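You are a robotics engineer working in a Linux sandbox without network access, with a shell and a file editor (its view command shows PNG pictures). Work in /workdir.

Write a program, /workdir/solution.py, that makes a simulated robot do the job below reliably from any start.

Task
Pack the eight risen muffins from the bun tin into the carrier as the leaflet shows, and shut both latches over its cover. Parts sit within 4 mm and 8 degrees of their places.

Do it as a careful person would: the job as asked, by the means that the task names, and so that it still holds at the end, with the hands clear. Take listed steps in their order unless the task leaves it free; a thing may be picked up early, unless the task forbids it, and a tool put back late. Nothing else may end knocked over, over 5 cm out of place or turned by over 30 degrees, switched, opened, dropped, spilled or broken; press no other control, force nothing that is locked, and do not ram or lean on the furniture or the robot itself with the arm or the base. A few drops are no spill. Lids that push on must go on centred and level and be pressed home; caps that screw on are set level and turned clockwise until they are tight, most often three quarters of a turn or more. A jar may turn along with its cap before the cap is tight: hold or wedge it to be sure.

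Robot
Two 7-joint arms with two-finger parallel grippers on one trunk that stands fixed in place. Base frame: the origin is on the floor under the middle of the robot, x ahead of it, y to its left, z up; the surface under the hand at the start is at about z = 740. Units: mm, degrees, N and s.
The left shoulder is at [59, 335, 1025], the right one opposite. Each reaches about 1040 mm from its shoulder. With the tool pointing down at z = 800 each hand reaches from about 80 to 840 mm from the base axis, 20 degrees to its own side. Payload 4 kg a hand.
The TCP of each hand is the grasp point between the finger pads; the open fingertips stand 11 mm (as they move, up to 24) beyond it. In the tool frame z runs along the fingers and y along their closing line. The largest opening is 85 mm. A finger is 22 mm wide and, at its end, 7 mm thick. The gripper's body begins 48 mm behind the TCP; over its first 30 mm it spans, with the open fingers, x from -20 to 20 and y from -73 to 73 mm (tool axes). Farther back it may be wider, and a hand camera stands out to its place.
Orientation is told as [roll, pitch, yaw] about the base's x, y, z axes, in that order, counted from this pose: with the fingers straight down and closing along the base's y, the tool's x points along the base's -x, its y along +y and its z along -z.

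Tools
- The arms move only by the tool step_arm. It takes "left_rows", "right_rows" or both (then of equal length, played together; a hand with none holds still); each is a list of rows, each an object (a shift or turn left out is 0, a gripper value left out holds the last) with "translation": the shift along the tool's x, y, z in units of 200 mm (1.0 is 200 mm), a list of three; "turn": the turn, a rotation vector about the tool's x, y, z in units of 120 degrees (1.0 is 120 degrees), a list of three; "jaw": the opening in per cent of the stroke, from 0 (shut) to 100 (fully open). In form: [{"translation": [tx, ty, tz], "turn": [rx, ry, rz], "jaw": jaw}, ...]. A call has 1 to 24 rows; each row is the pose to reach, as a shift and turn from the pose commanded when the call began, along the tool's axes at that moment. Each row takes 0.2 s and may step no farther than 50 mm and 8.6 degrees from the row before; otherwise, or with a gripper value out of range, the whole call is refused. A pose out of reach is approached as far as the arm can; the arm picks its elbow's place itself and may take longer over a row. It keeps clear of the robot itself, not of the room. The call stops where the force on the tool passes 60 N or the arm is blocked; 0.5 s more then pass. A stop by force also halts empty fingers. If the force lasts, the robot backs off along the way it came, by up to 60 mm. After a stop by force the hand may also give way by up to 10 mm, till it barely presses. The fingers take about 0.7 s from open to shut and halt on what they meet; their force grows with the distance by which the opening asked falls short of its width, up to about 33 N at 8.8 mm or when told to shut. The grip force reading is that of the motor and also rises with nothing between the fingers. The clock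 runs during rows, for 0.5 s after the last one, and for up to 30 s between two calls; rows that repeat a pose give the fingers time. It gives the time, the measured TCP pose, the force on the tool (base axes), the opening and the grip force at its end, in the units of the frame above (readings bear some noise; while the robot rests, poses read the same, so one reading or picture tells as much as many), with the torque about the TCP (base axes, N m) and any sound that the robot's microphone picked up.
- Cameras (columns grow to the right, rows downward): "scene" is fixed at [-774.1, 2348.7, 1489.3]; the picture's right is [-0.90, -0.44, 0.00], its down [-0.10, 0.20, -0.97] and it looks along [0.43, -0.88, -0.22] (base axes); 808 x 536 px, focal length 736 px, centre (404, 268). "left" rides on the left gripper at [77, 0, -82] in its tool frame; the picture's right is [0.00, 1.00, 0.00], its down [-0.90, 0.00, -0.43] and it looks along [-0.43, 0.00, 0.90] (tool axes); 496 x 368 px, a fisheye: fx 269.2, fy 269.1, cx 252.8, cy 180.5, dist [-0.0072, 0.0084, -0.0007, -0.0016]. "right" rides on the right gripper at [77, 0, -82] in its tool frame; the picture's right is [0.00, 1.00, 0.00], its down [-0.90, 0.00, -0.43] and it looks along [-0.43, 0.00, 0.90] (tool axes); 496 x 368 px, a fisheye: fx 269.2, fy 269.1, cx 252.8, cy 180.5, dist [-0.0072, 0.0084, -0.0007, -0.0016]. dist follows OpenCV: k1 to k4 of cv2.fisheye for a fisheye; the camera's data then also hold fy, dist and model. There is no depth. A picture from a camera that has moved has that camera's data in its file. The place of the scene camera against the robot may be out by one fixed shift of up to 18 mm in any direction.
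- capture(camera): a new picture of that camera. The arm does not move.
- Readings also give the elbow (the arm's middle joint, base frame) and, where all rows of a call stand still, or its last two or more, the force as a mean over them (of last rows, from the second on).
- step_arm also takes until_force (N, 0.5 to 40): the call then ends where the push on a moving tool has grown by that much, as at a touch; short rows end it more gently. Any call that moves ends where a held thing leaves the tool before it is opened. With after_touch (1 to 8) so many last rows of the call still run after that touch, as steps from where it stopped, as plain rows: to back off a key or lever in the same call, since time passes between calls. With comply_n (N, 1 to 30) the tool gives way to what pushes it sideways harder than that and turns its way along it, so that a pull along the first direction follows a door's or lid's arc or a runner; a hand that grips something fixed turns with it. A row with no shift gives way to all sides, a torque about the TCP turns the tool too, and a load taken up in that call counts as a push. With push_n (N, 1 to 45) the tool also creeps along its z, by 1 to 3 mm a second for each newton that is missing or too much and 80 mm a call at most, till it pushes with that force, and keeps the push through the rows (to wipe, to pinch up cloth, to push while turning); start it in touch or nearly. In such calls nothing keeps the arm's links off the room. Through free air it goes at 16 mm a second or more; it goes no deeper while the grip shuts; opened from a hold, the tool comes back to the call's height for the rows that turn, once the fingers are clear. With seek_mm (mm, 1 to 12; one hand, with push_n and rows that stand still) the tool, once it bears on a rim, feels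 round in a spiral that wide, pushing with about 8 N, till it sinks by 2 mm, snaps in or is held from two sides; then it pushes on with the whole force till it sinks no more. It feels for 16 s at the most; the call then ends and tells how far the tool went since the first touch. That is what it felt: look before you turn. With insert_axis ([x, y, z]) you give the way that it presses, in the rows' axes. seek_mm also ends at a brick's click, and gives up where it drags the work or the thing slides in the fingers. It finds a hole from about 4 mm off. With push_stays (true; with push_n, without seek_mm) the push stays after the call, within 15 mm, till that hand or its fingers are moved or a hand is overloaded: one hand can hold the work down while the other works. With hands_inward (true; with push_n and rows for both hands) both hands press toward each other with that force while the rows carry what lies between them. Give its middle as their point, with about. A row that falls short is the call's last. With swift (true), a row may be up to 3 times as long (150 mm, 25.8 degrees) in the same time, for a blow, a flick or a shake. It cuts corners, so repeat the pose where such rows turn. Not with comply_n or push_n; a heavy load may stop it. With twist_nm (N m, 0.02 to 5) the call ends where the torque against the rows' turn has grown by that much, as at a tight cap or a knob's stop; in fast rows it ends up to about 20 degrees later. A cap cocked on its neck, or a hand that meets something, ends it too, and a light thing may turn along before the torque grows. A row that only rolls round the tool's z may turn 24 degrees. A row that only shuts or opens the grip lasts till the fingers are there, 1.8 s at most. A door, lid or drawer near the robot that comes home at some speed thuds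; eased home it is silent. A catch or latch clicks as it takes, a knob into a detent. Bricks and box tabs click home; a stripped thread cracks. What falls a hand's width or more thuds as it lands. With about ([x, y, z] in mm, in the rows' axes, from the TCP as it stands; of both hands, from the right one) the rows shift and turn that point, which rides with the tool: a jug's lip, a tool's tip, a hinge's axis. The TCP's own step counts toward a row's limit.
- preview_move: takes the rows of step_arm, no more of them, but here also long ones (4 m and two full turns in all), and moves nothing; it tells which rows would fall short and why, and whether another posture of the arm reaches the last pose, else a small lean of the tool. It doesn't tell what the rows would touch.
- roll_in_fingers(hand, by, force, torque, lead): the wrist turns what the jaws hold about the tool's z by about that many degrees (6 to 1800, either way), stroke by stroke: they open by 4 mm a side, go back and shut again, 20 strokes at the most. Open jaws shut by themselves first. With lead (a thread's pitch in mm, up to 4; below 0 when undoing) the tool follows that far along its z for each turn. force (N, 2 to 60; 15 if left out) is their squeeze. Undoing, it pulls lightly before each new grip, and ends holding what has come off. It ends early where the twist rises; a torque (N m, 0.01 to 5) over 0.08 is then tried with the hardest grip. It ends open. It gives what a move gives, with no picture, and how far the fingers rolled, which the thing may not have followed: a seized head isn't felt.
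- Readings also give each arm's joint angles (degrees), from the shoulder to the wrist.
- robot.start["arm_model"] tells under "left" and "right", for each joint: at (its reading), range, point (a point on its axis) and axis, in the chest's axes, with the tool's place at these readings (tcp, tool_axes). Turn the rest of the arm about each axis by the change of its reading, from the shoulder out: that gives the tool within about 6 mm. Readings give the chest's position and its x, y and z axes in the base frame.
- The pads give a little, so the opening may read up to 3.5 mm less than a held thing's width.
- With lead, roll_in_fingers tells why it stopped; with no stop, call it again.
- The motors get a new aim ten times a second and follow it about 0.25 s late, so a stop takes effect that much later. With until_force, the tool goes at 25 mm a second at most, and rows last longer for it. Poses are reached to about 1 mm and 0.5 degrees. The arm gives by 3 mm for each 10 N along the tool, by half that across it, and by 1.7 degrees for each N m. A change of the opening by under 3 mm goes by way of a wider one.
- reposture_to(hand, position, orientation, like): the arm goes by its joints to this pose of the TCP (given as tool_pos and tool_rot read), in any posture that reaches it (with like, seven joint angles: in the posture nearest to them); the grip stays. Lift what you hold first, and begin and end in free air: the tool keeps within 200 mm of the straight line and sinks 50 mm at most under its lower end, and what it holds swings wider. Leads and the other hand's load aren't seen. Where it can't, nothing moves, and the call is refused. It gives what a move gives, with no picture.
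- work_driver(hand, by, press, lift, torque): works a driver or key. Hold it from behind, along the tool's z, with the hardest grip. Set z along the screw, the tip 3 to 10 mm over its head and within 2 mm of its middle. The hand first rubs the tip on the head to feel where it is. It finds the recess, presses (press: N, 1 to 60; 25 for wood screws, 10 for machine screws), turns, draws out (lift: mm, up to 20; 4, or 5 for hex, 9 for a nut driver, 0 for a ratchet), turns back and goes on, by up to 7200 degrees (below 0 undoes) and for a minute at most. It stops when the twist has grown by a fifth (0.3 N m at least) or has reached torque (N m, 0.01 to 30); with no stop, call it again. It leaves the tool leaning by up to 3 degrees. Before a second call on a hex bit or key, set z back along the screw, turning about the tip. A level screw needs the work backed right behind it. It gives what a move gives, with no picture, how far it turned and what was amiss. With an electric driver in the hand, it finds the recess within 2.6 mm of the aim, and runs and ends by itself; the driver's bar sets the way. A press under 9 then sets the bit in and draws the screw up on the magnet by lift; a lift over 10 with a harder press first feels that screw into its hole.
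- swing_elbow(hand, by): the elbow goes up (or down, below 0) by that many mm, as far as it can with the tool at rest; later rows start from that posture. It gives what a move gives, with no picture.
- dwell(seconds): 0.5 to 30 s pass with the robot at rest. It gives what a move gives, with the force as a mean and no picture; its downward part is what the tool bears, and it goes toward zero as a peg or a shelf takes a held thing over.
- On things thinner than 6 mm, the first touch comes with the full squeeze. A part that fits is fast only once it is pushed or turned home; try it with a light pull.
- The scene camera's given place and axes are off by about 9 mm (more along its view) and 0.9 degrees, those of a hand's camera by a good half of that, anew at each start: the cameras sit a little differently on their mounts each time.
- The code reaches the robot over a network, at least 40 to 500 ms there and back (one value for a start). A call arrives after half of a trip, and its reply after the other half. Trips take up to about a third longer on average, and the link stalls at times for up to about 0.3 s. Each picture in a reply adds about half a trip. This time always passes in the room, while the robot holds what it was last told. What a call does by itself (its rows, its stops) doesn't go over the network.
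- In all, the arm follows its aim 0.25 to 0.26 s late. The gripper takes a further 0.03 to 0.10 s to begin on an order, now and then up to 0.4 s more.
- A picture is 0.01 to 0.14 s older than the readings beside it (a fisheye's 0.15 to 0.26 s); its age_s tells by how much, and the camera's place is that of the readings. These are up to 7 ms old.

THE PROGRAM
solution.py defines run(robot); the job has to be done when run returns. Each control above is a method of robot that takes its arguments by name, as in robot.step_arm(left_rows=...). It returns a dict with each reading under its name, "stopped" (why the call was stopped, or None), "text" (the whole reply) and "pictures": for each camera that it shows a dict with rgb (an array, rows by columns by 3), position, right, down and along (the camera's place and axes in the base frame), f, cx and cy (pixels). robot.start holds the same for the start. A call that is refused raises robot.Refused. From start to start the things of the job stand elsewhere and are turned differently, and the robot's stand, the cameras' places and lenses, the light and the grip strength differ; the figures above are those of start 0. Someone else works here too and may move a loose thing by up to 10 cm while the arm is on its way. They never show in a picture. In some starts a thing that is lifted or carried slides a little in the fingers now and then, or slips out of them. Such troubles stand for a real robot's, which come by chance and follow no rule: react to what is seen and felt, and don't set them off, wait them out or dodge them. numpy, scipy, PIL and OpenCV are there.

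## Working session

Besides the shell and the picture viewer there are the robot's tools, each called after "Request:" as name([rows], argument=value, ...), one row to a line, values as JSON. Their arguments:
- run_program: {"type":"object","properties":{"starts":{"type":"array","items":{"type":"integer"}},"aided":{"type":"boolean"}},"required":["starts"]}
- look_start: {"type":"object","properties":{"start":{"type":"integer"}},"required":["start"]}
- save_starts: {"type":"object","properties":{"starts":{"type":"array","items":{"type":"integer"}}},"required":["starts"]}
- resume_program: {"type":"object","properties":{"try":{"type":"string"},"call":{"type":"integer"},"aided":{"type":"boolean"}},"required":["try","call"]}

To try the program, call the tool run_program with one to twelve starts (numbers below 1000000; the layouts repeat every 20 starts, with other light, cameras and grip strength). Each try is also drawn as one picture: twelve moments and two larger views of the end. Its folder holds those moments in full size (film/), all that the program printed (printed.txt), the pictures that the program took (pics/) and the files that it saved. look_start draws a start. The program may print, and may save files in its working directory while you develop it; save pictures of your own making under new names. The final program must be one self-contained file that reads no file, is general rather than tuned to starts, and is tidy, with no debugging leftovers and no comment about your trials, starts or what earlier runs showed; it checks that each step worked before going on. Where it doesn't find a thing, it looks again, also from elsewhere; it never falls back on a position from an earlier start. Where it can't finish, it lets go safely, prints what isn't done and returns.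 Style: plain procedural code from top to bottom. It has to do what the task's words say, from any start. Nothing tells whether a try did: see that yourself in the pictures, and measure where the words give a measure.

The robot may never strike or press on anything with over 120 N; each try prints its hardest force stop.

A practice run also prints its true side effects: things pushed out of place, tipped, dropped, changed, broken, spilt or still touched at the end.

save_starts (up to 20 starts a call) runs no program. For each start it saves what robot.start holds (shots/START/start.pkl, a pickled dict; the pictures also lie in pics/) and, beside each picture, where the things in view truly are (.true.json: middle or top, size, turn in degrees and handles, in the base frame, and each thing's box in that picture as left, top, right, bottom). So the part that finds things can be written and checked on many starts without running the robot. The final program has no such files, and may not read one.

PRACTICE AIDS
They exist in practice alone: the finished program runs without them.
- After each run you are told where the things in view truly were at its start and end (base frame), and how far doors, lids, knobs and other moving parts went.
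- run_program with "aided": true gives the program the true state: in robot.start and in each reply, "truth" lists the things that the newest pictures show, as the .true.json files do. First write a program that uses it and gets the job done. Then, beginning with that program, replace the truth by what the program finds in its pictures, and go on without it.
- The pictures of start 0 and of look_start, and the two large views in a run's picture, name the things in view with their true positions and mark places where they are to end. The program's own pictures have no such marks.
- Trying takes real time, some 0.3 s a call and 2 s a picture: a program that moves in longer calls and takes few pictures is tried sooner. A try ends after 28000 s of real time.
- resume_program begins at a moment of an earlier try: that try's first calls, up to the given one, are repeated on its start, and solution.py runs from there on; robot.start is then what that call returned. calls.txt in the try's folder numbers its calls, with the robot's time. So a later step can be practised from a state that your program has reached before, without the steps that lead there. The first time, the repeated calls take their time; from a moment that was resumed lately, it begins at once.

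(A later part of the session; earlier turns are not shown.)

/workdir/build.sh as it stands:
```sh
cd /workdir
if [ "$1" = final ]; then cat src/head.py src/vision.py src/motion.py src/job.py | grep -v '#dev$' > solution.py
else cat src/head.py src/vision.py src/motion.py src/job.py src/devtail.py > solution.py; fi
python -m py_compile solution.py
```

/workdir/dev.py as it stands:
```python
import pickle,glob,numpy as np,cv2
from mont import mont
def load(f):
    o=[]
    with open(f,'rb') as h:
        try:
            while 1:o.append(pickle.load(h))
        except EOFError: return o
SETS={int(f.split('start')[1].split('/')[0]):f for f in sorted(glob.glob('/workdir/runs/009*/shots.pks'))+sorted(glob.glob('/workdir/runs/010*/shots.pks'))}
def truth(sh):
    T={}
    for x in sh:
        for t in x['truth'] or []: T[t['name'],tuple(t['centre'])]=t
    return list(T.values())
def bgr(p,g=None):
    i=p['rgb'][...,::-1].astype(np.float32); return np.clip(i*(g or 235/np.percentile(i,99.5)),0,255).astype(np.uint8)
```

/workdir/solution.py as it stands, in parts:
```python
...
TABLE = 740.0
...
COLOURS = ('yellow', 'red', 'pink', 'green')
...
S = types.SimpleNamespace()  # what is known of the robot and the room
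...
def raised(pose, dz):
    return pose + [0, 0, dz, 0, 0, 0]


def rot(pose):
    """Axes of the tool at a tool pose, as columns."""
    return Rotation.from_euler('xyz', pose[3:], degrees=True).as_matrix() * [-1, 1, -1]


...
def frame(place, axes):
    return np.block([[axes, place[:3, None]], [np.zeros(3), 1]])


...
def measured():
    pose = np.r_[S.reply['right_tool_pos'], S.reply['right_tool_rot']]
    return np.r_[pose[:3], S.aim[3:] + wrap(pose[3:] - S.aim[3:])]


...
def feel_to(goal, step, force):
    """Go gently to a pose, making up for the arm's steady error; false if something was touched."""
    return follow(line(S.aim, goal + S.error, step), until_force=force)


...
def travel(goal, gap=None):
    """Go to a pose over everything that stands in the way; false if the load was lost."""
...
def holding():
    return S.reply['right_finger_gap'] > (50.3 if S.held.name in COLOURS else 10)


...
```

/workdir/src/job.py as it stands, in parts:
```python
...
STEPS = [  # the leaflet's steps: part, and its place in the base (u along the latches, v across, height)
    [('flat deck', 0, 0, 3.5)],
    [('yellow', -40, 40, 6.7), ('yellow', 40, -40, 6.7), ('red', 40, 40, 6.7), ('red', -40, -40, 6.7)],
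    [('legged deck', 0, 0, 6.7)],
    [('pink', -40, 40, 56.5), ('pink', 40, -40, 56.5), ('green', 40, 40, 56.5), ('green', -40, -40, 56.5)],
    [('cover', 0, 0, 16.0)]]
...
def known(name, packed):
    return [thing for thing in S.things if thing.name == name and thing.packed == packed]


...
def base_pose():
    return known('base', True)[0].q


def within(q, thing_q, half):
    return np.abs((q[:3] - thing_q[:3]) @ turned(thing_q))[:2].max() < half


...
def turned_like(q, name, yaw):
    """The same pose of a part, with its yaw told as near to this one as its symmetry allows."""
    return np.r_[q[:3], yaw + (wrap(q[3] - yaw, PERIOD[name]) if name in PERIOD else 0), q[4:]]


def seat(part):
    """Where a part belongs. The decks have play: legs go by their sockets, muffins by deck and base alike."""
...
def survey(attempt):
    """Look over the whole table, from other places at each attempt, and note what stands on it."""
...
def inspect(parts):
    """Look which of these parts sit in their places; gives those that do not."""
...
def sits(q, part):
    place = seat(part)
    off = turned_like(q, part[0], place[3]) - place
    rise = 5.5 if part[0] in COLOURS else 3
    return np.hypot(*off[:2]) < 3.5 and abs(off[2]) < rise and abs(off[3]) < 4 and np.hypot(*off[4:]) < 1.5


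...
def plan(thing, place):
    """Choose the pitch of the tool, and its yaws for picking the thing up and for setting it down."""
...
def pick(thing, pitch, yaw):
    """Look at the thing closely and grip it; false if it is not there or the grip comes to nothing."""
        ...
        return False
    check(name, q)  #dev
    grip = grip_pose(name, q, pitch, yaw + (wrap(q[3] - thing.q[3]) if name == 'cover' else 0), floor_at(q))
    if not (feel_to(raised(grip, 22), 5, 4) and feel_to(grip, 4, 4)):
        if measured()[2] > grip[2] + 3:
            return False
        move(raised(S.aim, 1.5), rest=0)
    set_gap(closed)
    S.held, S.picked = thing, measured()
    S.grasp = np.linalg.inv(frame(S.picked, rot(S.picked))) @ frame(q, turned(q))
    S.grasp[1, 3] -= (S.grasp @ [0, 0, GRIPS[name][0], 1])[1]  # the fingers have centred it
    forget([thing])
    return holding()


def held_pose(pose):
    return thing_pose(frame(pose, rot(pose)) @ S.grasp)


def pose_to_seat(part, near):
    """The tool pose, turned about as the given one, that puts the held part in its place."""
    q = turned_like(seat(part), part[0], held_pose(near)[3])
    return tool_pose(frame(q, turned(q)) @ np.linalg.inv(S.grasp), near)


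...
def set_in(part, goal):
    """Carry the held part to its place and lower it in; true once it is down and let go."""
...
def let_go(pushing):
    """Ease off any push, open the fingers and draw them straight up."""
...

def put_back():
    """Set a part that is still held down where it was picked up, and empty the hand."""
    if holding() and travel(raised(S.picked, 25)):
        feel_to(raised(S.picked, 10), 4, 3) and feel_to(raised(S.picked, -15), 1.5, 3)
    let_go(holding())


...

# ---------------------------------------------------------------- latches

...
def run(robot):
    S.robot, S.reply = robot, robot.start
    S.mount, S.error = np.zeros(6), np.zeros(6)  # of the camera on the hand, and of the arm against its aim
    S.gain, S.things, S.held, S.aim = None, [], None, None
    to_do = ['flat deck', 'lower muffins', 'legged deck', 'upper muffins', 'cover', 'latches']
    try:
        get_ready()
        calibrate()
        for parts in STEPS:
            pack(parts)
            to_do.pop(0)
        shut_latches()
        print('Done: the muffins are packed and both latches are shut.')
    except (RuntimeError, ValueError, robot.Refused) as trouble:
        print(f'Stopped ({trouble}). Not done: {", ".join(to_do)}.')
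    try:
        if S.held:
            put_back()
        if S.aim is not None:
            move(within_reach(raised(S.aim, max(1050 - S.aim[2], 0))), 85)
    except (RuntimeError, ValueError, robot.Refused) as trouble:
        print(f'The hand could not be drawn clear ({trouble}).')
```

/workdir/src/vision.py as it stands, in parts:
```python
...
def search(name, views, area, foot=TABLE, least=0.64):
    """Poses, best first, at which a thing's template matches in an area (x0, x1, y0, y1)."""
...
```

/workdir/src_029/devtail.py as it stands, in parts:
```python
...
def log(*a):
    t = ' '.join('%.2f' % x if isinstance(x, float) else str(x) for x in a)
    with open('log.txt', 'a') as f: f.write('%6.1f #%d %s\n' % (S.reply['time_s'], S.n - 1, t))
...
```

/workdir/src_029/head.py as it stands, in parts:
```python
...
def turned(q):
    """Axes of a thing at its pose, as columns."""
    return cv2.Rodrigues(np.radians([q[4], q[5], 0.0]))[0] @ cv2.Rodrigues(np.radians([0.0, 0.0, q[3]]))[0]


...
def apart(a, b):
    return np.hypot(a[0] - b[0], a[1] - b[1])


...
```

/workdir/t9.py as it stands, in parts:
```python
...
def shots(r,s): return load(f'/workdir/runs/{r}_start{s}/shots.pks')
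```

View /workdir/v/a.png

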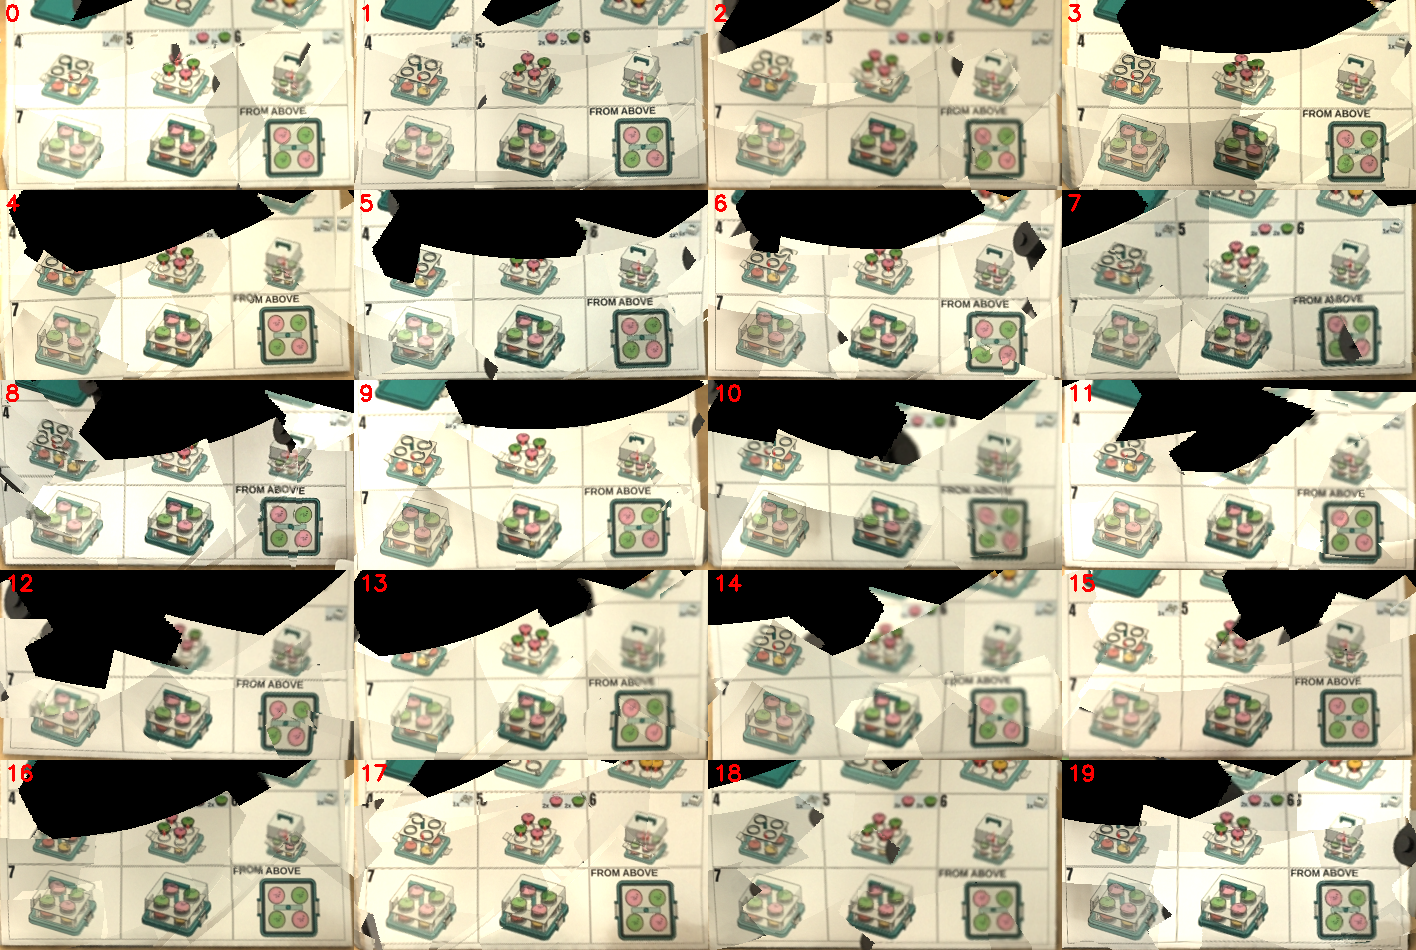

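```bash
cd /workdir && cat > t34.py <<'EOF'
import glob,re,numpy as np
for f in sorted(glob.glob('runs/*/log.txt')):
    L=open(f).read().splitlines()
    for i,l in enumerate(L):
        if 'held thing left' in l and not any('inject drop' in m for m in L[i:i+2]):
            p=[m for m in L[:i] if ' pick ' in m][-1]; b=re.findall(r'base\((-?\d+),(-?\d+)\)',' '.join(L[:i]))
            pos=np.array(re.search(r'one \[(.*?)\]',l)[1].split()[:3],float)
            print(f[5:18],p.split()[3],'row',re.search(r'row (\d+)',l)[1],'t+%.1f'%(float(l.split()[0])-float(p.split()[0])),pos,'to base %.0f'%np.hypot(*(pos[:2]-np.array(b[-1],float))) if b else '', 'INJ' if 'inject' in ' '.join(L) else '')
EOF
python t34.py; cat t17.py | head -30
```

```text
014_start0/lo legged row 8 t+7.7 [ 469.7 -333.2  884.4] to base 184 
014_start0/lo green row 3 t+6.2 [604.1 180.  804.8] to base 377 
014_start0/lo green row 3 t+6.6 [601.7 183.4 807.1] to base 379 
014_start0/lo green row 3 t+6.6 [602.9 183.8 801.4] to base 381 
015_start11/l cover row 7 t+7.7 [ 514.5 -591.2  980.8] to base 477 
016_start34/l cover row 8 t+6.8 [ 458.7 -712.   979.3] to base 470 
019_start6/lo cover row 7 t+7.1 [ 364.5 -704.7  980.7] to base 516 INJ
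020_start84/l legged row 8 t+8.4 [ 478.8 -330.1  888.2] to base 202 
020_start84/l cover row 9 t+8.7 [ 360.8 -613.1  980.6] to base 487 
020_start97/l pink row 3 t+8.3 [493.9 237.3 814.9] to base 374 
021_start103/ cover row 16 t+9.4 [ 455.9 -340.6  981.7] to base 144 
021_start111/ red row 7 t+7.5 [357.2 131.1 829.2] to base 264 
024_start144/ cover row 15 t+8.2 [ 391.6 -425.1  979.3] to base 297 
024_start159/ cover row 18 t+9.6 [ 438.5 -428.   979.9] to base 150 
024_start163/ flat row 10 t+8.9 [ 352.1 -337.9  854.4] to base 177 
026_start173/ flat row 14 t+8.8 [ 401.9 -192.   856. ] to base 81 
029_start213/ green row 3 t+5.8 [382.9  57.3 819.1] to base 189 INJ
030_start206/ red row 3 t+8.0 [ 414.4 -203.9  813.8] to base 37 INJ
030_start206/ red row 7 t+9.3 [ 417.9 -206.9  847.1] to base 35 INJ
030_start220/ yellow row 3 t+8.8 [ 401.2 -145.6  814.3] to base 37 INJ
030_start221/ yellow row 8 t+9.5 [ 480.1 -107.4  853.1] to base 86 INJ
031_start231/ cover row 10 t+8.5 [ 503.3 -524.5  980.9] to base 409 
exec(open('t9.py').read())
np.set_printoptions(precision=1)
R=[]
for f in sorted(sum([glob.glob(f'runs/{r}_start*/shots.pks') for r in sys.argv[1:]],[])):
    X=load(f)
    x=[x for x in X if x['truth'] and sum('muffin' in t['name'] and 'sunk' not in t['name'] and t['centre'][2]>761 for t in x['truth'])>=6][-1]
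    L=x['truth']; g=lambda n:[t for t in L if t['name']==n]
    if not g('carrier base'): continue
    b=g('carrier base')[0]; B=np.r_[b['centre'],b['yaw'],0,0]
    s=f.split('/')[1][4:]+' '
    for n in ('flat deck','legged deck'):
        for t in g(n): s+=' %s'%(((t['centre']-B[:3])@turned(B))[:2])
    s+=' |'
    for t in sorted(L,key=lambda t:(t['centre'][2]>790,t['name'])):
        if 'small' in t['name'] and apart(t['centre'],B)<70:
            p=((t['centre']-B[:3])@turned(B))[:2]; e=p-40*np.sign(p)
            s+=' %s%s(%+.1f,%+.1f)'%(t['name'][6],''.join('+' if a>0 else '-' for a in p),*e)
    print(s)
```

```bash
cd /workdir && cat > t35.py <<'EOF'
exec(open('t9.py').read())
np.set_printoptions(precision=1)
def offs(L):
    g=lambda n:[t for t in L if t['name']==n]
    if not g('carrier base'): return None
    b=g('carrier base')[0]; B=np.r_[b['centre'],b['yaw'],0,0]; s=''
    for t in g('legged deck'): s+=' deck%s'%(((t['centre']-B[:3])@turned(B))[:2])
    for t in sorted(L,key=lambda t:(t['centre'][2]>790,t['name'])):
        if 'small' in t['name'] and apart(t['centre'],B)<70:
            p=((t['centre']-B[:3])@turned(B))[:2]; e=p-40*np.sign(p); s+=' %s%.1f'%(t['name'][6],np.hypot(*e))
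    return s
for f in sorted(sum([glob.glob(f'runs/{r}_start*/shots.pks') for r in sys.argv[1:]],[])):
    X=load(f); L=open(f.replace('shots.pks','log.txt')).read()
    import re
    ev=[int(m) for m in re.findall(r'#(\d+) (?:inject drop cover|stop.*held thing left.* 9[78]\d\.)',L)]
    if not ev or not X[0]['truth']: continue
    full=[(i,offs(x['truth'])) for i,x in enumerate(X) if sum('small' in t['name'] and t['centre'][2]>800 for t in x['truth'])>=4 and offs(x['truth'])]
    print(f[5:18],[s for i,s in full if i<ev[0]][-1],'->',full[-1][1])
EOF
python t35.py 024 027 029 030
```

```text
024_start144/  deck[1.  0.1] r0.9 r0.6 y0.9 y0.6 g0.5 g0.9 p0.9 p0.9 ->  deck[1.  0.1] r0.9 r0.6 y1.9 y0.5 g1.6 g1.0 p0.9 p0.9
024_start159/  deck[1.  0.2] r2.5 r0.8 y1.6 y0.8 g1.7 g1.4 p0.8 p1.5 ->  deck[1.  0.2] r1.9 r0.4 y0.6 y1.0 g1.2 g1.9 p1.2 p1.1
027_start200/  deck[-0.2  1. ] r2.6 r0.8 y2.2 y2.2 g0.8 g0.3 p2.3 p0.8 ->  deck[-1.2  0.8] r1.6 r0.6 y2.0 y1.8 g1.4 g1.4 p1.5 p1.4
027_start201/  deck[-0.9  1.1] r3.3 r1.1 y3.3 y1.4 g0.6 g1.0 p1.7 p2.1 ->  deck[-1.   0.1] r2.5 r1.6 y3.9 y0.4 g2.6 g0.4 p1.2 p2.1
027_start202/  deck[0.9 0.3] r1.7 r1.9 y1.2 y0.3 g0.3 g0.3 p0.7 p0.9 ->  deck[-1.9 -0.7] r0.7 r3.2 y2.0 y0.3 g4.4 g2.0 p3.9 p1.3
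027_start204/  deck[0. 0.] r1.4 r1.8 y1.0 y1.3 g0.6 g0.9 p0.9 p0.6 ->  deck[2.  0.2] r1.4 r2.7 y1.0 y1.3 g0.9 g3.6 p4.9 p1.3
027_start207/  deck[-0.3 -1. ] r0.7 r0.8 y1.7 y0.7 g1.7 g1.4 p1.7 p1.4 ->  deck[1.3 0.6] r0.9 r0.5 y1.6 y0.9 g3.8 g1.4 p2.7 p2.7
027_start209/  deck[0.9 1.1] r0.8 r1.2 y0.2 y1.5 g1.3 g1.6 p1.3 p1.5 ->  deck[0.9 1.1] r0.8 r1.2 y0.8 y1.5 g1.3 g1.6 p1.3 p1.5
027_start210/  deck[0.1 1. ] r2.0 r1.3 y0.9 y1.5 g1.0 g1.0 p1.1 p0.2 ->  deck[-3.  -0.8] r1.0 r2.2 y1.0 y0.9 g1.0 g5.3 p2.9 p5.1
029_start213/  deck[0. 0.] r2.2 r1.0 y0.0 y0.0 g1.0 g0.0 p0.0 p1.4 ->  deck[1.  0.2] r2.8 r1.4 y1.0 y1.0 g0.0 g2.0 p1.0 p1.4
030_start210/  deck[-1.   0.1] r1.1 r1.9 y1.3 y1.1 g1.0 g0.9 p0.2 p0.2 ->  deck[ 1.  -0.1] r0.2 r1.3 y0.9 y1.5 g3.0 g1.5 p3.0 p1.0
030_start211/  deck[-0.9 -1.1] r1.0 r1.1 y1.6 y0.4 g1.4 g1.1 p1.1 p0.6 ->  deck[ 2.1 -0.8] r1.2 r1.0 y1.1 y1.6 g2.0 g1.6 p4.7 p1.4
030_start214/  deck[-0.1 -1. ] r1.1 r1.9 y1.3 y0.2 g0.2 g0.2 p0.9 p0.9 ->  deck[0. 0.] r1.1 r1.9 y1.3 y0.2 g1.3 g0.9 p2.0 p1.0
030_start220/  deck[-1.  -0.2] r1.3 r0.8 y1.5 y1.1 g1.3 g1.5 p0.3 p0.8 ->  deck[1.  0.2] r1.3 r0.8 y1.8 y0.3 g3.0 g1.8 p4.3 p1.1
030_start222/  deck[-0.9 -0.3] r2.0 r0.9 y1.3 y0.3 g1.6 g1.2 p0.9 p1.3 ->  deck[0. 0.] r1.9 r1.2 y1.7 y0.3 g0.9 g0.3 p0.9 p0.3
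```

```bash
cd /workdir && python - <<'EOF'
import glob,re,numpy as np
R={}
for f in glob.glob('runs/031_*/log.txt')+glob.glob('runs/026_*/log.txt'):
    for m in re.finditer(r'inspect (\w+)(?: deck)? \[(.*?)\] (\S+) True',open(f).read()):
        d=np.array(m[2].split(),float); R.setdefault(m[1],[]).append((np.hypot(*d[:2]),d[2]))
for k,v in R.items(): v=np.array(v); print(k,len(v),np.percentile(v[:,0],[50,90,97,100]).round(1),np.percentile(v[:,1],[0,50,100]).round(1))
EOF
```

```text
flat 17 [0.6 1.1 1.1 1.2] [-0.4  0.   0.8]
yellow 36 [0.9 1.6 1.8 2.1] [-2.  -0.8  0.4]
red 34 [0.8 1.7 1.9 1.9] [-1.   0.3  1.4]
legged 17 [0.7 1.3 1.6 1.9] [-0.9 -0.1  0.5]
pink 36 [0.7 1.3 1.4 1.7] [-3.6 -1.8 -0.1]
green 35 [0.8 1.2 1.8 1.9] [-2.7 -0.4  1.4]
cover 17 [1.1 1.4 1.5 1.6] [-2.  -1.1  1.3]
```

```bash
cd /workdir && python - <<'EOF'
p='src/job.py'; s=open(p).read()
def rep(a,b):
    global s
    assert s.count(a)==1,a
    s=s.replace(a,b)
rep('''    rise = 5.5 if part[0] in COLOURS else 3
    return np.hypot(*off[:2]) < 3.5 and''','''    play, rise = (2.6, 5.5) if part[0] in COLOURS else (3.5, 3)
    return np.hypot(*off[:2]) < play and''')
rep('''def pose_to_seat(part, near):
    """The tool pose, turned about as the given one, that puts the held part in its place."""
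    q = turned_like(seat(part), part[0], held_pose(near)[3])
''','''def pose_to_put(place, near):
    """The tool pose, turned about as the given one, that puts the held part in this place."""
    q = turned_like(place, S.held.name, held_pose(near)[3])
''')
s=s.replace('pose_to_seat(part, ','pose_to_put(seat(part), ')
rep('''    S.held, S.picked = thing, measured()
    S.grasp = np.linalg.inv(frame(S.picked, rot(S.picked))) @ frame(q, turned(q))
''','''    S.held, S.picked = thing, measured()
    S.grasp = np.linalg.inv(frame(S.picked, rot(S.picked))) @ frame(q, turned(q))
''')
a=s.index('def put_back():'); b=s.index('# ---------------------------------------------------------------- latches')
s=s[:a]+'''def put_down(pose):
    """Set a part that is still held down at this tool pose, and empty the hand."""
    if holding() and travel(raised(pose, 25)):
        feel_to(raised(pose, 10), 4, 3) and feel_to(raised(pose, -15), 1.5, 3)
    let_go(holding())


def on_muffins(thing):
    """Whether a deck or the cover has fallen onto the muffins in the carrier."""
    return thing.name in ('legged deck', 'cover') and thing.q[2] > TABLE + 2 and within(thing.q, base_pose(), 200)


def transfer(part):
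    """Bring one part to its place, or first back to the table if it lies on muffins; true once it is set in."""
    name = part[0]
    loose = known(name, False)
    if not loose:
        return False
    thing = min(loose, key=lambda thing: apart(thing.q, seat(part)))
    home, fallen = S.homes.setdefault(name, thing.q), on_muffins(thing)
    place = home if fallen else seat(part)
    pitch, pick_yaw, end_yaw = plan(thing, place)
    goal = np.r_[place[:3], 0, pitch, end_yaw]
    if pick(thing, pitch, pick_yaw) and not fallen and set_in(part, goal):
        thing.packed = name in COLOURS
        return True
    if S.held:
        put_down(pose_to_put(home, goal) if fallen else S.picked)
    return False


def pack(step, missing):
    """Do what is missing of one step of the leaflet and check it; after a mishap, look at everything anew and go on."""
    name = STEPS[step][0][0]
    for attempt in range(10):
        went_well = all(transfer(part) for part in missing)
        missing = inspect(STEPS[step])
        if not missing:
            return
        if not went_well:
            survey(attempt)
            if name in ('legged deck', 'cover') and any(not on_muffins(thing) for thing in known(name, False)):
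                pack(step - 1, [])  # a fall may have shifted the muffins
    raise RuntimeError('could not seat: ' + ', '.join(part[0] for part in missing))


'''+s[b:]
rep('''        for parts in STEPS:
            pack(parts)
''','''        for step, parts in enumerate(STEPS):
            pack(step, parts)
''')
rep("            put_back()\n","            put_down(S.picked)\n")
rep("S.gain, S.things, S.held, S.aim = None, [], None, None","S.gain, S.things, S.homes, S.held, S.aim = None, [], {}, None, None")
open(p,'w').write(s)
p='src/inject2.py'; s=open(p).read()
s=s.replace('pose_to_seat(part, ','pose_to_put(seat(part), ')
open(p,'w').write(s)
EOF
grep -n "pose_to_put\|put_back\|pose_to_seat" src/*.py | cut -c1-150; sh build.sh && cat src/inject2.py >> solution.py && echo "WHICH = {'cover':2,'legged deck':2}" >> solution.py
```

```text
src/inject.py:20:            way = route(raised(pose_to_seat(part, goal), HOVERS[key][0]))
src/inject2.py:11:        way = route(raised(pose_to_put(seat(part), goal), HOVERS[key][0]))
src/job.py:344:def pose_to_put(place, near):
src/job.py:388:        return pose_to_put(seat(part), near)
src/job.py:396:        if not travel(raised(pose_to_put(seat(part), goal), high)):
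src/job.py:459:        put_down(pose_to_put(home, goal) if fallen else S.picked)
```

Request:
run_program(starts=[202,204,210,211,235,236,237], aided=true)

```text
start 202: the program ran to its end; ended at 937 s after 402 calls; force stops 0; side effects: none; picture: runs/032_start202/film.png
truly, at the start (base frame, mm): carrier base middle [468.0, -202.0, 751.0], turned -110.0 degrees; flat deck middle [335.0, -457.0, 756.0], turned -93.0 degrees; legged deck middle [525.0, -433.0, 779.0], turned -91.0 degrees; small red muffin middle [347.0, 65.0, 759.0], turned -35.0 degrees; small yellow muffin middle [590.0, 17.0, 756.0], turned -66.0 degrees; small red muffin middle [562.0, 100.0, 756.0], turned -176.0 degrees; small yellow muffin middle [634.0, 213.0, 756.0], turned 50.0 degrees; small green muffin middle [347.0, 138.0, 759.0], turned -7.0 degrees; small pink muffin middle [347.0, -8.0, 759.0], turned 78.0 degrees; small green muffin middle [420.0, -8.0, 759.0], turned 125.0 degrees; small pink muffin middle [445.0, 247.0, 756.0], turned 117.0 degrees; carrier cover middle [433.0, -679.0, 801.0], turned -1.0 degrees; sunken muffin middle [420.0, 65.0, 755.0], turned 12.0 degrees; bun tin middle [420.0, 65.0, 748.0], turned -90.0 degrees; carrier left latch middle [508.0, -95.0, 755.0], turned to 65.0 degrees (shut 0.0, open 65.0); carrier right latch middle [429.0, -310.0, 755.0], turned to 65.0 degrees (shut 0.0, open 65.0)
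truly, at the end (base frame, mm): carrier base middle [468.0, -202.0, 751.0], turned -110.0 degrees; flat deck middle [468.0, -202.0, 760.0], turned -20.0 degrees; legged deck middle [474.0, -273.0, 783.0], turned -44.0 degrees; small red muffin middle [444.0, -151.0, 763.0], turned -54.0 degrees; small yellow muffin middle [416.0, -226.0, 763.0], turned -85.0 degrees; small red muffin middle [491.0, -253.0, 763.0], turned -150.0 degrees; small yellow muffin middle [519.0, -178.0, 763.0], turned 31.0 degrees; small green muffin middle [347.0, 138.0, 759.0], turned -7.0 degrees; small pink muffin middle [347.0, -8.0, 759.0], turned 78.0 degrees; small green muffin middle [420.0, -8.0, 759.0], turned 125.0 degrees; small pink muffin middle [445.0, 247.0, 756.0], turned 117.0 degrees; carrier cover middle [433.0, -679.0, 801.0], turned -1.0 degrees; carrier right latch middle [429.0, -310.0, 755.0], turned to 65.0 degrees (shut 0.0, open 65.0)
truly, parts that move: carrier left latch turns from 0 (shut) to 65 (open) degrees: 65 at the start, 65 to 65 on the way, 65 at the end; carrier right latch turns from 0 (shut) to 65 (open) degrees: 65 at the start, 65 to 65 on the way, 65 at the end
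Stopped (could not seat: yellow, red). Not done: legged deck, upper muffins, cover, latches.

start 204: the program ran to its end; ended at 868 s after 395 calls; force stops 0; side effects: none; picture: runs/032_start204/film.png
truly, at the start (base frame, mm): carrier base middle [440.0, -133.0, 751.0], turned -97.0 degrees; flat deck middle [294.0, -423.0, 756.0], turned -82.0 degrees; legged deck middle [484.0, -374.0, 779.0], turned -86.0 degrees; small red muffin middle [297.0, 115.0, 759.0], turned -35.0 degrees; small yellow muffin middle [370.0, 188.0, 759.0], turned 40.0 degrees; small red muffin middle [527.0, 31.0, 756.0], turned 107.0 degrees; small yellow muffin middle [443.0, 115.0, 759.0], turned 106.0 degrees; small green muffin middle [387.0, 311.0, 756.0], turned 136.0 degrees; small pink muffin middle [276.0, 257.0, 756.0], turned -136.0 degrees; small green muffin middle [276.0, -240.0, 756.0], turned -166.0 degrees; small pink muffin middle [497.0, 251.0, 757.0], turned -133.0 degrees; carrier cover middle [354.0, -647.0, 801.0], turned 19.0 degrees; carrier left latch middle [454.0, -20.0, 755.0], turned to 65.0 degrees (shut 0.0, open 65.0); sunken muffin middle [370.0, 115.0, 755.0], turned 12.0 degrees; bun tin middle [370.0, 115.0, 748.0], turned -90.0 degrees; carrier right latch middle [426.0, -247.0, 755.0], turned to 65.0 degrees (shut 0.0, open 65.0)
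truly, at the end (base frame, mm): carrier base middle [440.0, -133.0, 751.0], turned -97.0 degrees; flat deck middle [440.0, -134.0, 760.0], turned -7.0 degrees; legged deck middle [457.0, -201.0, 783.0], turned -31.0 degrees; small red muffin middle [475.0, -179.0, 763.0], turned -42.0 degrees; small yellow muffin middle [485.0, -100.0, 763.0], turned 4.0 degrees; small red muffin middle [405.0, -89.0, 763.0], turned 117.0 degrees; small yellow muffin middle [395.0, -168.0, 763.0], turned 98.0 degrees; small green muffin middle [387.0, 311.0, 756.0], turned 136.0 degrees; small pink muffin middle [276.0, 257.0, 756.0], turned -136.0 degrees; small green muffin middle [276.0, -240.0, 756.0], turned -166.0 degrees; small pink muffin middle [497.0, 251.0, 756.0], turned -133.0 degrees; carrier cover middle [354.0, -647.0, 801.0], turned 19.0 degrees; carrier right latch middle [425.0, -247.0, 755.0], turned to 65.0 degrees (shut 0.0, open 65.0); folded blue t-shirt middle [542.0, 521.0, 771.0], turned -89.0 degrees; folded navy t-shirt middle [545.0, 525.0, 750.0], turned -91.0 degrees
truly, parts that move: carrier left latch turns from 0 (shut) to 65 (open) degrees: 65 at the start, 65 to 65 on the way, 65 at the end; carrier right latch turns from 0 (shut) to 65 (open) degrees: 65 at the start, 65 to 65 on the way, 65 at the end
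Stopped (could not seat: yellow, red). Not done: legged deck, upper muffins, cover, latches.

start 210: the program ran to its end; ended at 1304 s after 694 calls; force stops 0; side effects: none; picture: runs/032_start210/film.png
truly, at the start (base frame, mm): carrier base middle [369.0, -121.0, 751.0], turned 93.0 degrees; flat deck middle [345.0, -379.0, 756.0], turned -87.0 degrees; legged deck middle [540.0, -382.0, 779.0], turned 95.0 degrees; small red muffin middle [312.0, 283.0, 756.0], turned 17.0 degrees; small yellow muffin middle [413.0, 283.0, 756.0], turned 122.0 degrees; small red muffin middle [635.0, 66.0, 756.0], turned -27.0 degrees; small yellow muffin middle [593.0, -94.0, 756.0], turned 8.0 degrees; small green muffin middle [587.0, 204.0, 756.0], turned -164.0 degrees; small pink muffin middle [347.0, 42.0, 759.0], turned 78.0 degrees; small green muffin middle [420.0, 42.0, 759.0], turned 125.0 degrees; small pink muffin middle [503.0, 298.0, 756.0], turned -69.0 degrees; carrier cover middle [492.0, -655.0, 801.0], turned 44.0 degrees; carrier left latch middle [374.0, -236.0, 755.0], turned to 65.0 degrees (shut 0.0, open 65.0); sunken muffin middle [420.0, 115.0, 755.0], turned 12.0 degrees; bun tin middle [420.0, 115.0, 748.0], turned -90.0 degrees; carrier leaflet middle [757.0, -218.0, 873.0], turned -93.0 degrees
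truly, at the end (base frame, mm): carrier base middle [369.0, -119.0, 751.0], turned 93.0 degrees; flat deck middle [369.0, -119.0, 760.0], turned 3.0 degrees; legged deck middle [368.0, -118.0, 786.0], turned -87.0 degrees; small red muffin middle [410.0, -157.0, 763.0], turned -26.0 degrees; small yellow muffin middle [406.0, -77.0, 763.0], turned 94.0 degrees; small red muffin middle [327.0, -82.0, 763.0], turned -17.0 degrees; small yellow muffin middle [330.0, -160.0, 763.0], turned 11.0 degrees; small green muffin middle [410.0, -156.0, 812.0], turned -175.0 degrees; small pink muffin middle [333.0, -158.0, 812.0], turned -17.0 degrees; small green muffin middle [327.0, -82.0, 812.0], turned 112.0 degrees; small pink muffin middle [406.0, -76.0, 812.0], turned -98.0 degrees; carrier cover middle [370.0, -118.0, 817.0], turned 93.0 degrees; carrier left latch middle [373.0, -218.0, 763.0], turned to 0.1 degrees (shut 0.0, open 65.0); carrier right latch middle [364.0, -20.0, 763.0], turned to 0.0 degrees (shut 0.0, open 65.0); sunken muffin middle [420.0, 115.0, 755.0], turned 12.0 degrees; bun tin middle [420.0, 115.0, 748.0], turned -90.0 degrees
truly, parts that move: carrier left latch turns from 0 (shut) to 65 (open) degrees: 65 at the start, 0.1 to 65 on the way, 0.1 at the end; carrier right latch turns from 0 (shut) to 65 (open) degrees: 59.6 at the start, 0 to 59.8 on the way, 0 at the end
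Done: the muffins are packed and both latches are shut.

start 211: the program ran to its end; ended at 828 s after 398 calls; force stops 0; side effects: none; picture: runs/032_start211/film.png
truly, at the start (base frame, mm): carrier base middle [432.0, -122.0, 751.0], turned 84.0 degrees; flat deck middle [335.0, -353.0, 756.0], turned -88.0 degrees; legged deck middle [536.0, -345.0, 779.0], turned -89.0 degrees; small red muffin middle [347.0, 165.0, 759.0], turned -35.0 degrees; small yellow muffin middle [463.0, 350.0, 756.0], turned 40.0 degrees; small red muffin middle [614.0, 141.0, 756.0], turned -11.0 degrees; small yellow muffin middle [493.0, 165.0, 759.0], turned 106.0 degrees; small green muffin middle [284.0, 346.0, 756.0], turned 153.0 degrees; small pink muffin middle [347.0, 92.0, 759.0], turned 78.0 degrees; small green muffin middle [575.0, 44.0, 756.0], turned 71.0 degrees; small pink muffin middle [591.0, 241.0, 756.0], turned 158.0 degrees; carrier cover middle [514.0, -593.0, 801.0], turned 123.0 degrees; sunken muffin middle [420.0, 165.0, 755.0], turned 12.0 degrees; bun tin middle [420.0, 165.0, 748.0], turned -90.0 degrees; carrier left latch middle [420.0, -236.0, 755.0], turned to 65.0 degrees (shut 0.0, open 65.0); carrier right latch middle [444.0, -8.0, 755.0], turned to 65.0 degrees (shut 0.0, open 65.0)
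truly, at the end (base frame, mm): carrier base middle [432.0, -122.0, 751.0], turned 84.0 degrees; flat deck middle [432.0, -123.0, 760.0], turned -6.0 degrees; legged deck middle [468.0, -207.0, 783.0], turned -36.0 degrees; small red muffin middle [396.0, -79.0, 763.0], turned -40.0 degrees; small yellow muffin middle [476.0, -87.0, 763.0], turned 18.0 degrees; small red muffin middle [469.0, -166.0, 763.0], turned -33.0 degrees; small yellow muffin middle [388.0, -158.0, 763.0], turned 99.0 degrees; small green muffin middle [284.0, 346.0, 756.0], turned 153.0 degrees; small pink muffin middle [347.0, 92.0, 759.0], turned 78.0 degrees; small green muffin middle [575.0, 44.0, 756.0], turned 71.0 degrees; small pink muffin middle [591.0, 241.0, 756.0], turned 158.0 degrees; carrier cover middle [514.0, -593.0, 801.0], turned 123.0 degrees; carrier left latch middle [420.0, -236.0, 755.0], turned to 65.0 degrees (shut 0.0, open 65.0); folded blue t-shirt middle [592.0, 571.0, 771.0], turned -89.0 degrees
truly, parts that move: carrier left latch turns from 0 (shut) to 65 (open) degrees: 65 at the start, 65 to 65 on the way, 65 at the end; carrier right latch turns from 0 (shut) to 65 (open) degrees: 65 at the start, 65 to 65 on the way, 65 at the end
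Stopped (could not seat: red). Not done: legged deck, upper muffins, cover, latches.

start 235: the program ran to its end; ended at 1445 s after 707 calls; force stops 0; side effects: none; picture: runs/032_start235/film.png
truly, at the start (base frame, mm): carrier base middle [505.0, -161.0, 751.0], turned -93.0 degrees; flat deck middle [397.0, -384.0, 756.0], turned -80.0 degrees; legged deck middle [605.0, -377.0, 779.0], turned 99.0 degrees; small red muffin middle [397.0, 115.0, 759.0], turned -35.0 degrees; small yellow muffin middle [351.0, 299.0, 756.0], turned -10.0 degrees; small red muffin middle [639.0, 49.0, 756.0], turned -173.0 degrees; small yellow muffin middle [335.0, -64.0, 756.0], turned -21.0 degrees; small green muffin middle [656.0, 161.0, 756.0], turned -120.0 degrees; small pink muffin middle [670.0, -62.0, 756.0], turned -96.0 degrees; small green muffin middle [470.0, 42.0, 759.0], turned 125.0 degrees; small pink muffin middle [474.0, 287.0, 756.0], turned -9.0 degrees; carrier cover middle [495.0, -640.0, 801.0], turned 164.0 degrees; sunken muffin middle [470.0, 115.0, 755.0], turned 12.0 degrees; bun tin middle [470.0, 115.0, 748.0], turned -90.0 degrees; carrier right latch middle [499.0, -276.0, 755.0], turned to 65.0 degrees (shut 0.0, open 65.0); carrier left latch middle [510.0, -47.0, 755.0], turned to 65.0 degrees (shut 0.0, open 65.0)
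truly, at the end (base frame, mm): carrier base middle [504.0, -159.0, 751.0], turned -93.0 degrees; flat deck middle [504.0, -159.0, 760.0], turned -3.0 degrees; legged deck middle [503.0, -159.0, 786.0], turned -4.0 degrees; small red muffin middle [541.0, -201.0, 763.0], turned -166.0 degrees; small yellow muffin middle [546.0, -120.0, 767.0], turned -61.0 degrees; small red muffin middle [467.0, -116.0, 763.0], turned -162.0 degrees; small yellow muffin middle [461.0, -195.0, 763.0], turned -56.0 degrees; small green muffin middle [541.0, -201.0, 812.0], turned -138.0 degrees; small pink muffin middle [462.0, -196.0, 812.0], turned -83.0 degrees; small green muffin middle [467.0, -116.0, 812.0], turned 108.0 degrees; small pink muffin middle [546.0, -121.0, 812.0], turned -41.0 degrees; carrier cover middle [504.0, -159.0, 817.0], turned -93.0 degrees; carrier right latch middle [499.0, -258.0, 763.0], turned to 0.1 degrees (shut 0.0, open 65.0); carrier left latch middle [509.0, -60.0, 763.0], turned to 0.0 degrees (shut 0.0, open 65.0); carrier leaflet middle [813.0, -72.0, 873.0], turned -90.0 degrees
truly, parts that move: carrier right latch turns from 0 (shut) to 65 (open) degrees: 65 at the start, 0.1 to 65 on the way, 0.1 at the end; carrier left latch turns from 0 (shut) to 65 (open) degrees: 65 at the start, 0 to 65 on the way, 0 at the end
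Done: the muffins are packed and both latches are shut.

start 236: the program ran to its end; ended at 1684 s after 778 calls; force stops 0; side effects: none; picture: runs/032_start236/film.png
truly, at the start (base frame, mm): carrier base middle [456.0, -141.0, 751.0], turned 179.0 degrees; flat deck middle [280.0, -366.0, 756.0], turned -90.0 degrees; legged deck middle [478.0, -355.0, 779.0], turned -90.0 degrees; small red muffin middle [541.0, 72.0, 756.0], turned -107.0 degrees; small yellow muffin middle [370.0, 238.0, 759.0], turned 40.0 degrees; small red muffin middle [450.0, 12.0, 756.0], turned -26.0 degrees; small yellow muffin middle [272.0, -63.0, 756.0], turned 0.0 degrees; small green muffin middle [523.0, 163.0, 756.0], turned 6.0 degrees; small pink muffin middle [269.0, 24.0, 756.0], turned 107.0 degrees; small green muffin middle [326.0, 348.0, 756.0], turned 69.0 degrees; small pink muffin middle [509.0, 323.0, 756.0], turned 25.0 degrees; carrier cover middle [400.0, -598.0, 801.0], turned 31.0 degrees; carrier left latch middle [570.0, -142.0, 755.0], turned to 65.0 degrees (shut 0.0, open 65.0); carrier leaflet middle [718.0, -160.0, 873.0], turned -93.0 degrees; carrier right latch middle [341.0, -139.0, 755.0], turned to 65.0 degrees (shut 0.0, open 65.0); sunken muffin middle [370.0, 165.0, 755.0], turned 12.0 degrees
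truly, at the end (base frame, mm): carrier base middle [458.0, -140.0, 751.0], turned 179.0 degrees; flat deck middle [458.0, -139.0, 760.0], turned -91.0 degrees; legged deck middle [458.0, -138.0, 786.0], turned -91.0 degrees; small red muffin middle [418.0, -178.0, 763.0], turned -124.0 degrees; small yellow muffin middle [497.0, -179.0, 763.0], turned -6.0 degrees; small red muffin middle [499.0, -102.0, 763.0], turned -39.0 degrees; small yellow muffin middle [420.0, -100.0, 763.0], turned -16.0 degrees; small green muffin middle [498.0, -100.0, 812.0], turned 20.0 degrees; small pink muffin middle [420.0, -99.0, 812.0], turned 77.0 degrees; small green muffin middle [419.0, -178.0, 812.0], turned 23.0 degrees; small pink muffin middle [497.0, -179.0, 812.0], turned -4.0 degrees; carrier cover middle [457.0, -140.0, 817.0], turned -1.0 degrees; carrier right latch middle [358.0, -139.0, 763.0], turned to 0.1 degrees (shut 0.0, open 65.0); carrier left latch middle [557.0, -142.0, 763.0], turned to 0.0 degrees (shut 0.0, open 65.0); carrier leaflet middle [718.0, -160.0, 873.0], turned -93.0 degrees; folded blue t-shirt middle [542.0, 571.0, 771.0], turned -89.0 degrees
truly, parts that move: carrier left latch turns from 0 (shut) to 65 (open) degrees: 65 at the start, 0 to 65 on the way, 0 at the end; carrier right latch turns from 0 (shut) to 65 (open) degrees: 65 at the start, 0.1 to 65 on the way, 0.1 at the end
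Done: the muffins are packed and both latches are shut.

start 237: the program ran to its end; ended at 1237 s after 683 calls; force stops 0; side effects: none; picture: runs/032_start237/film.png
truly, at the start (base frame, mm): carrier base middle [520.0, -137.0, 751.0], turned 96.0 degrees; flat deck middle [351.0, -377.0, 756.0], turned -93.0 degrees; legged deck middle [543.0, -354.0, 779.0], turned -85.0 degrees; small red muffin middle [560.0, 47.0, 756.0], turned 65.0 degrees; small yellow muffin middle [420.0, 238.0, 759.0], turned 40.0 degrees; small red muffin middle [324.0, -39.0, 756.0], turned -12.0 degrees; small yellow muffin middle [576.0, 157.0, 756.0], turned 76.0 degrees; small green muffin middle [426.0, 348.0, 756.0], turned 144.0 degrees; small pink muffin middle [360.0, -140.0, 756.0], turned -113.0 degrees; small green muffin middle [420.0, 92.0, 759.0], turned 125.0 degrees; small pink muffin middle [493.0, 238.0, 759.0], turned -54.0 degrees; carrier cover middle [486.0, -598.0, 801.0], turned -177.0 degrees; sunken muffin middle [420.0, 165.0, 755.0], turned 12.0 degrees; bun tin middle [420.0, 165.0, 748.0], turned -90.0 degrees; carrier right latch middle [507.0, -23.0, 755.0], turned to 65.0 degrees (shut 0.0, open 65.0); carrier left latch middle [532.0, -251.0, 755.0], turned to 65.0 degrees (shut 0.0, open 65.0)
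truly, at the end (base frame, mm): carrier base middle [520.0, -137.0, 751.0], turned 96.0 degrees; flat deck middle [520.0, -138.0, 760.0], turned -84.0 degrees; legged deck middle [520.0, -137.0, 786.0], turned -84.0 degrees; small red muffin middle [564.0, -173.0, 763.0], turned -4.0 degrees; small yellow muffin middle [556.0, -95.0, 763.0], turned 45.0 degrees; small red muffin middle [477.0, -102.0, 763.0], turned -36.0 degrees; small yellow muffin middle [485.0, -180.0, 763.0], turned 97.0 degrees; small green muffin middle [564.0, -173.0, 812.0], turned 98.0 degrees; small pink muffin middle [484.0, -180.0, 812.0], turned -122.0 degrees; small green muffin middle [476.0, -102.0, 812.0], turned 108.0 degrees; small pink muffin middle [554.0, -93.0, 812.0], turned -82.0 degrees; carrier cover middle [521.0, -138.0, 817.0], turned -84.0 degrees; carrier left latch middle [530.0, -236.0, 763.0], turned to 0.1 degrees (shut 0.0, open 65.0); carrier leaflet middle [750.0, -188.0, 873.0], turned -90.0 degrees; carrier right latch middle [510.0, -39.0, 763.0], turned to 0.0 degrees (shut 0.0, open 65.0); folded blue t-shirt middle [592.0, 571.0, 771.0], turned -89.0 degrees
truly, parts that move: carrier right latch turns from 0 (shut) to 65 (open) degrees: 65 at the start, 0 to 65 on the way, 0 at the end; carrier left latch turns from 0 (shut) to 65 (open) degrees: 65 at the start, 0.1 to 65 on the way, 0.1 at the end
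Done: the muffins are packed and both latches are shut.
```

```bash
cd /workdir && grep -n "yellow\|inject drop" runs/032_start235/log.txt | grep -v "things" | cut -c1-140 | head -40; python t35.py 032
```

```text
18: 136.1 #17 pick yellow (0, -105) [-0.6  0.4  0.   0.   0.   0. ] 
19: 136.1 #17    truth yellow [ 0.7 -0.  -0.5]  tilt 0 0.00
21: 146.0 #18    truth yellow [0.1 0.3 0.2]  tilt 0 0.10
24: 151.5 #19    truth yellow [ 0.4 -0.1  0. ]  tilt 0 0.10
26: 155.1 #19 touch yellow [ 0.1  0.4  0.8  0.1  0.  -0.1] False
27: 169.6 #21 pick yellow (5, -90) [0.2 0.7 0.  0.  0.  0. ] 
28: 169.6 #21    truth yellow [-0.1 -0.1 -0.5]  tilt 0 0.00
30: 181.1 #22    truth yellow [ 0.4 -0.2 -0.3]  tilt 0 0.30
33: 186.4 #23    truth yellow [ 0.6 -0.2 -0.3]  tilt 0 0.20
35: 190.1 #23 touch yellow [-0.1 -1.2  1.3 -0.2 -0.   0.3] False
55: 266.2 #33 inspect yellow [-0.2 -1.4 -0.6  0.   0.   0. ] 1.00 True
56: 266.2 #33 inspect yellow [0.6 0.2 0.1 0.  0.  0. ] 1.00 True
61: 284.2 #35 inject drop legged deck [ 37.4 -81.3   0.    0.   -0.1   4.5]
67: 351.7 #45 inspect yellow [-0.5 -1.  -0.6  0.   0.   0. ] 1.00 True
68: 351.7 #45 inspect yellow [-0.7  2.3  0.3  0.   0.   0. ] 0.89 True
73: 369.2 #47 inject drop legged deck [0. 0. 0. 0. 0. 0.]
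88: 535.0 #68 inspect yellow [-0.5 -0.5 -0.9  0.   0.   0. ] 1.00 True
89: 535.0 #68 inspect yellow [-0.9  2.3 -0.6  0.   0.   0. ] 1.00 True
102: 579.0 #74 inspect yellow [-0.5 -0.5 -0.6  0.   0.   0. ] 0.99 True
103: 579.0 #74 inspect yellow [-1.   2.3 -0.5  0.   0.   0. ] 1.00 True
116: 620.5 #80 inspect yellow [-0.4 -0.6 -0.9  0.   0.   0. ] 1.00 True
117: 620.5 #80 inspect yellow [-0.8  2.1 -0.8  0.   0.   0. ] 1.00 True
130: 662.6 #86 inspect yellow [ 0.7 -2.9 -1.3  0.   0.   0. ] 0.98 False
131: 662.6 #86 inspect yellow [-0.3  0.5 -1.1  0.   0.   0. ] 0.97 True
134: 671.2 #88 pick yellow (0, -135) [-2.1 -2.  -5.4  0.   0.   0. ] propped
135: 671.2 #88    truth yellow [-3.1 -0.2  6.5]  tilt 0 0.00
137: 680.1 #89    truth yellow [-2.4  0.3  6.8]  tilt 0 0.10
140: 685.6 #90    truth yellow [-3.1  0.1  3.9]  tilt 0 0.10
142: 689.3 #90 touch yellow [-0.5 -0.5  2.5 -0.1  0.   0. ] False
143: 699.0 #91 inject lies ('small yellow muffin', 547.0, -123.0, 767.0, 12)
153: 730.5 #95 inject lies ('small yellow muffin', 546.0, -123.0, 767.0, 12)
155: 734.7 #96 inspect yellow [0.  0.3 3.6 0.  0.  0. ] 0.99 True
156: 734.7 #96 inspect yellow [-0.5  1.4 -0.1  0.   0.   0. ] 0.98 True
168: 772.9 #101 inject lies ('small yellow muffin', 546.0, -122.0, 767.0, 12)
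216: 946.1 #123 inject drop cover [  -2.6 -127.7    0.    -0.    -0.   -27.6]
240:1134.7 #147 inject drop cover [0. 0. 0. 0. 0. 0.]
287:1431.7 #182 inject lies ('small yellow muffin', 546.0, -120.0, 767.0, 12)
032_start210/  deck[0.1 1. ] r1.5 r2.1 y1.3 y1.5 g1.0 g2.1 p1.1 p0.9 ->  deck[1.1 0.9] r1.0 r0.9 y0.9 y1.5 g1.3 g0.9 p3.6 p1.3
032_start235/  deck[0. 0.] r0.9 r0.2 y1.5 y1.3 g0.2 g0.2 p0.2 p0.9 ->  deck[ 0.1 -1. ] r0.9 r1.3 y1.1 y2.1 g0.9 g1.3 p0.9 p0.2
032_start236/  deck[ 0. -1.] r0.8 r1.3 y0.8 y1.5 g0.8 g1.5 p1.8 p1.0 ->  deck[ 0. -2.] r1.5 r1.3 y1.7 y1.5 g1.0 g2.1 p1.3 p1.7
032_start237/  deck[-1.   0.1] r0.4 r0.6 y1.0 y1.0 g1.4 g1.9 p0.4 p2.0 ->  deck[0. 0.] r0.4 r1.1 y2.0 y1.1 g0.4 g0.6 p1.0 p1.6
```

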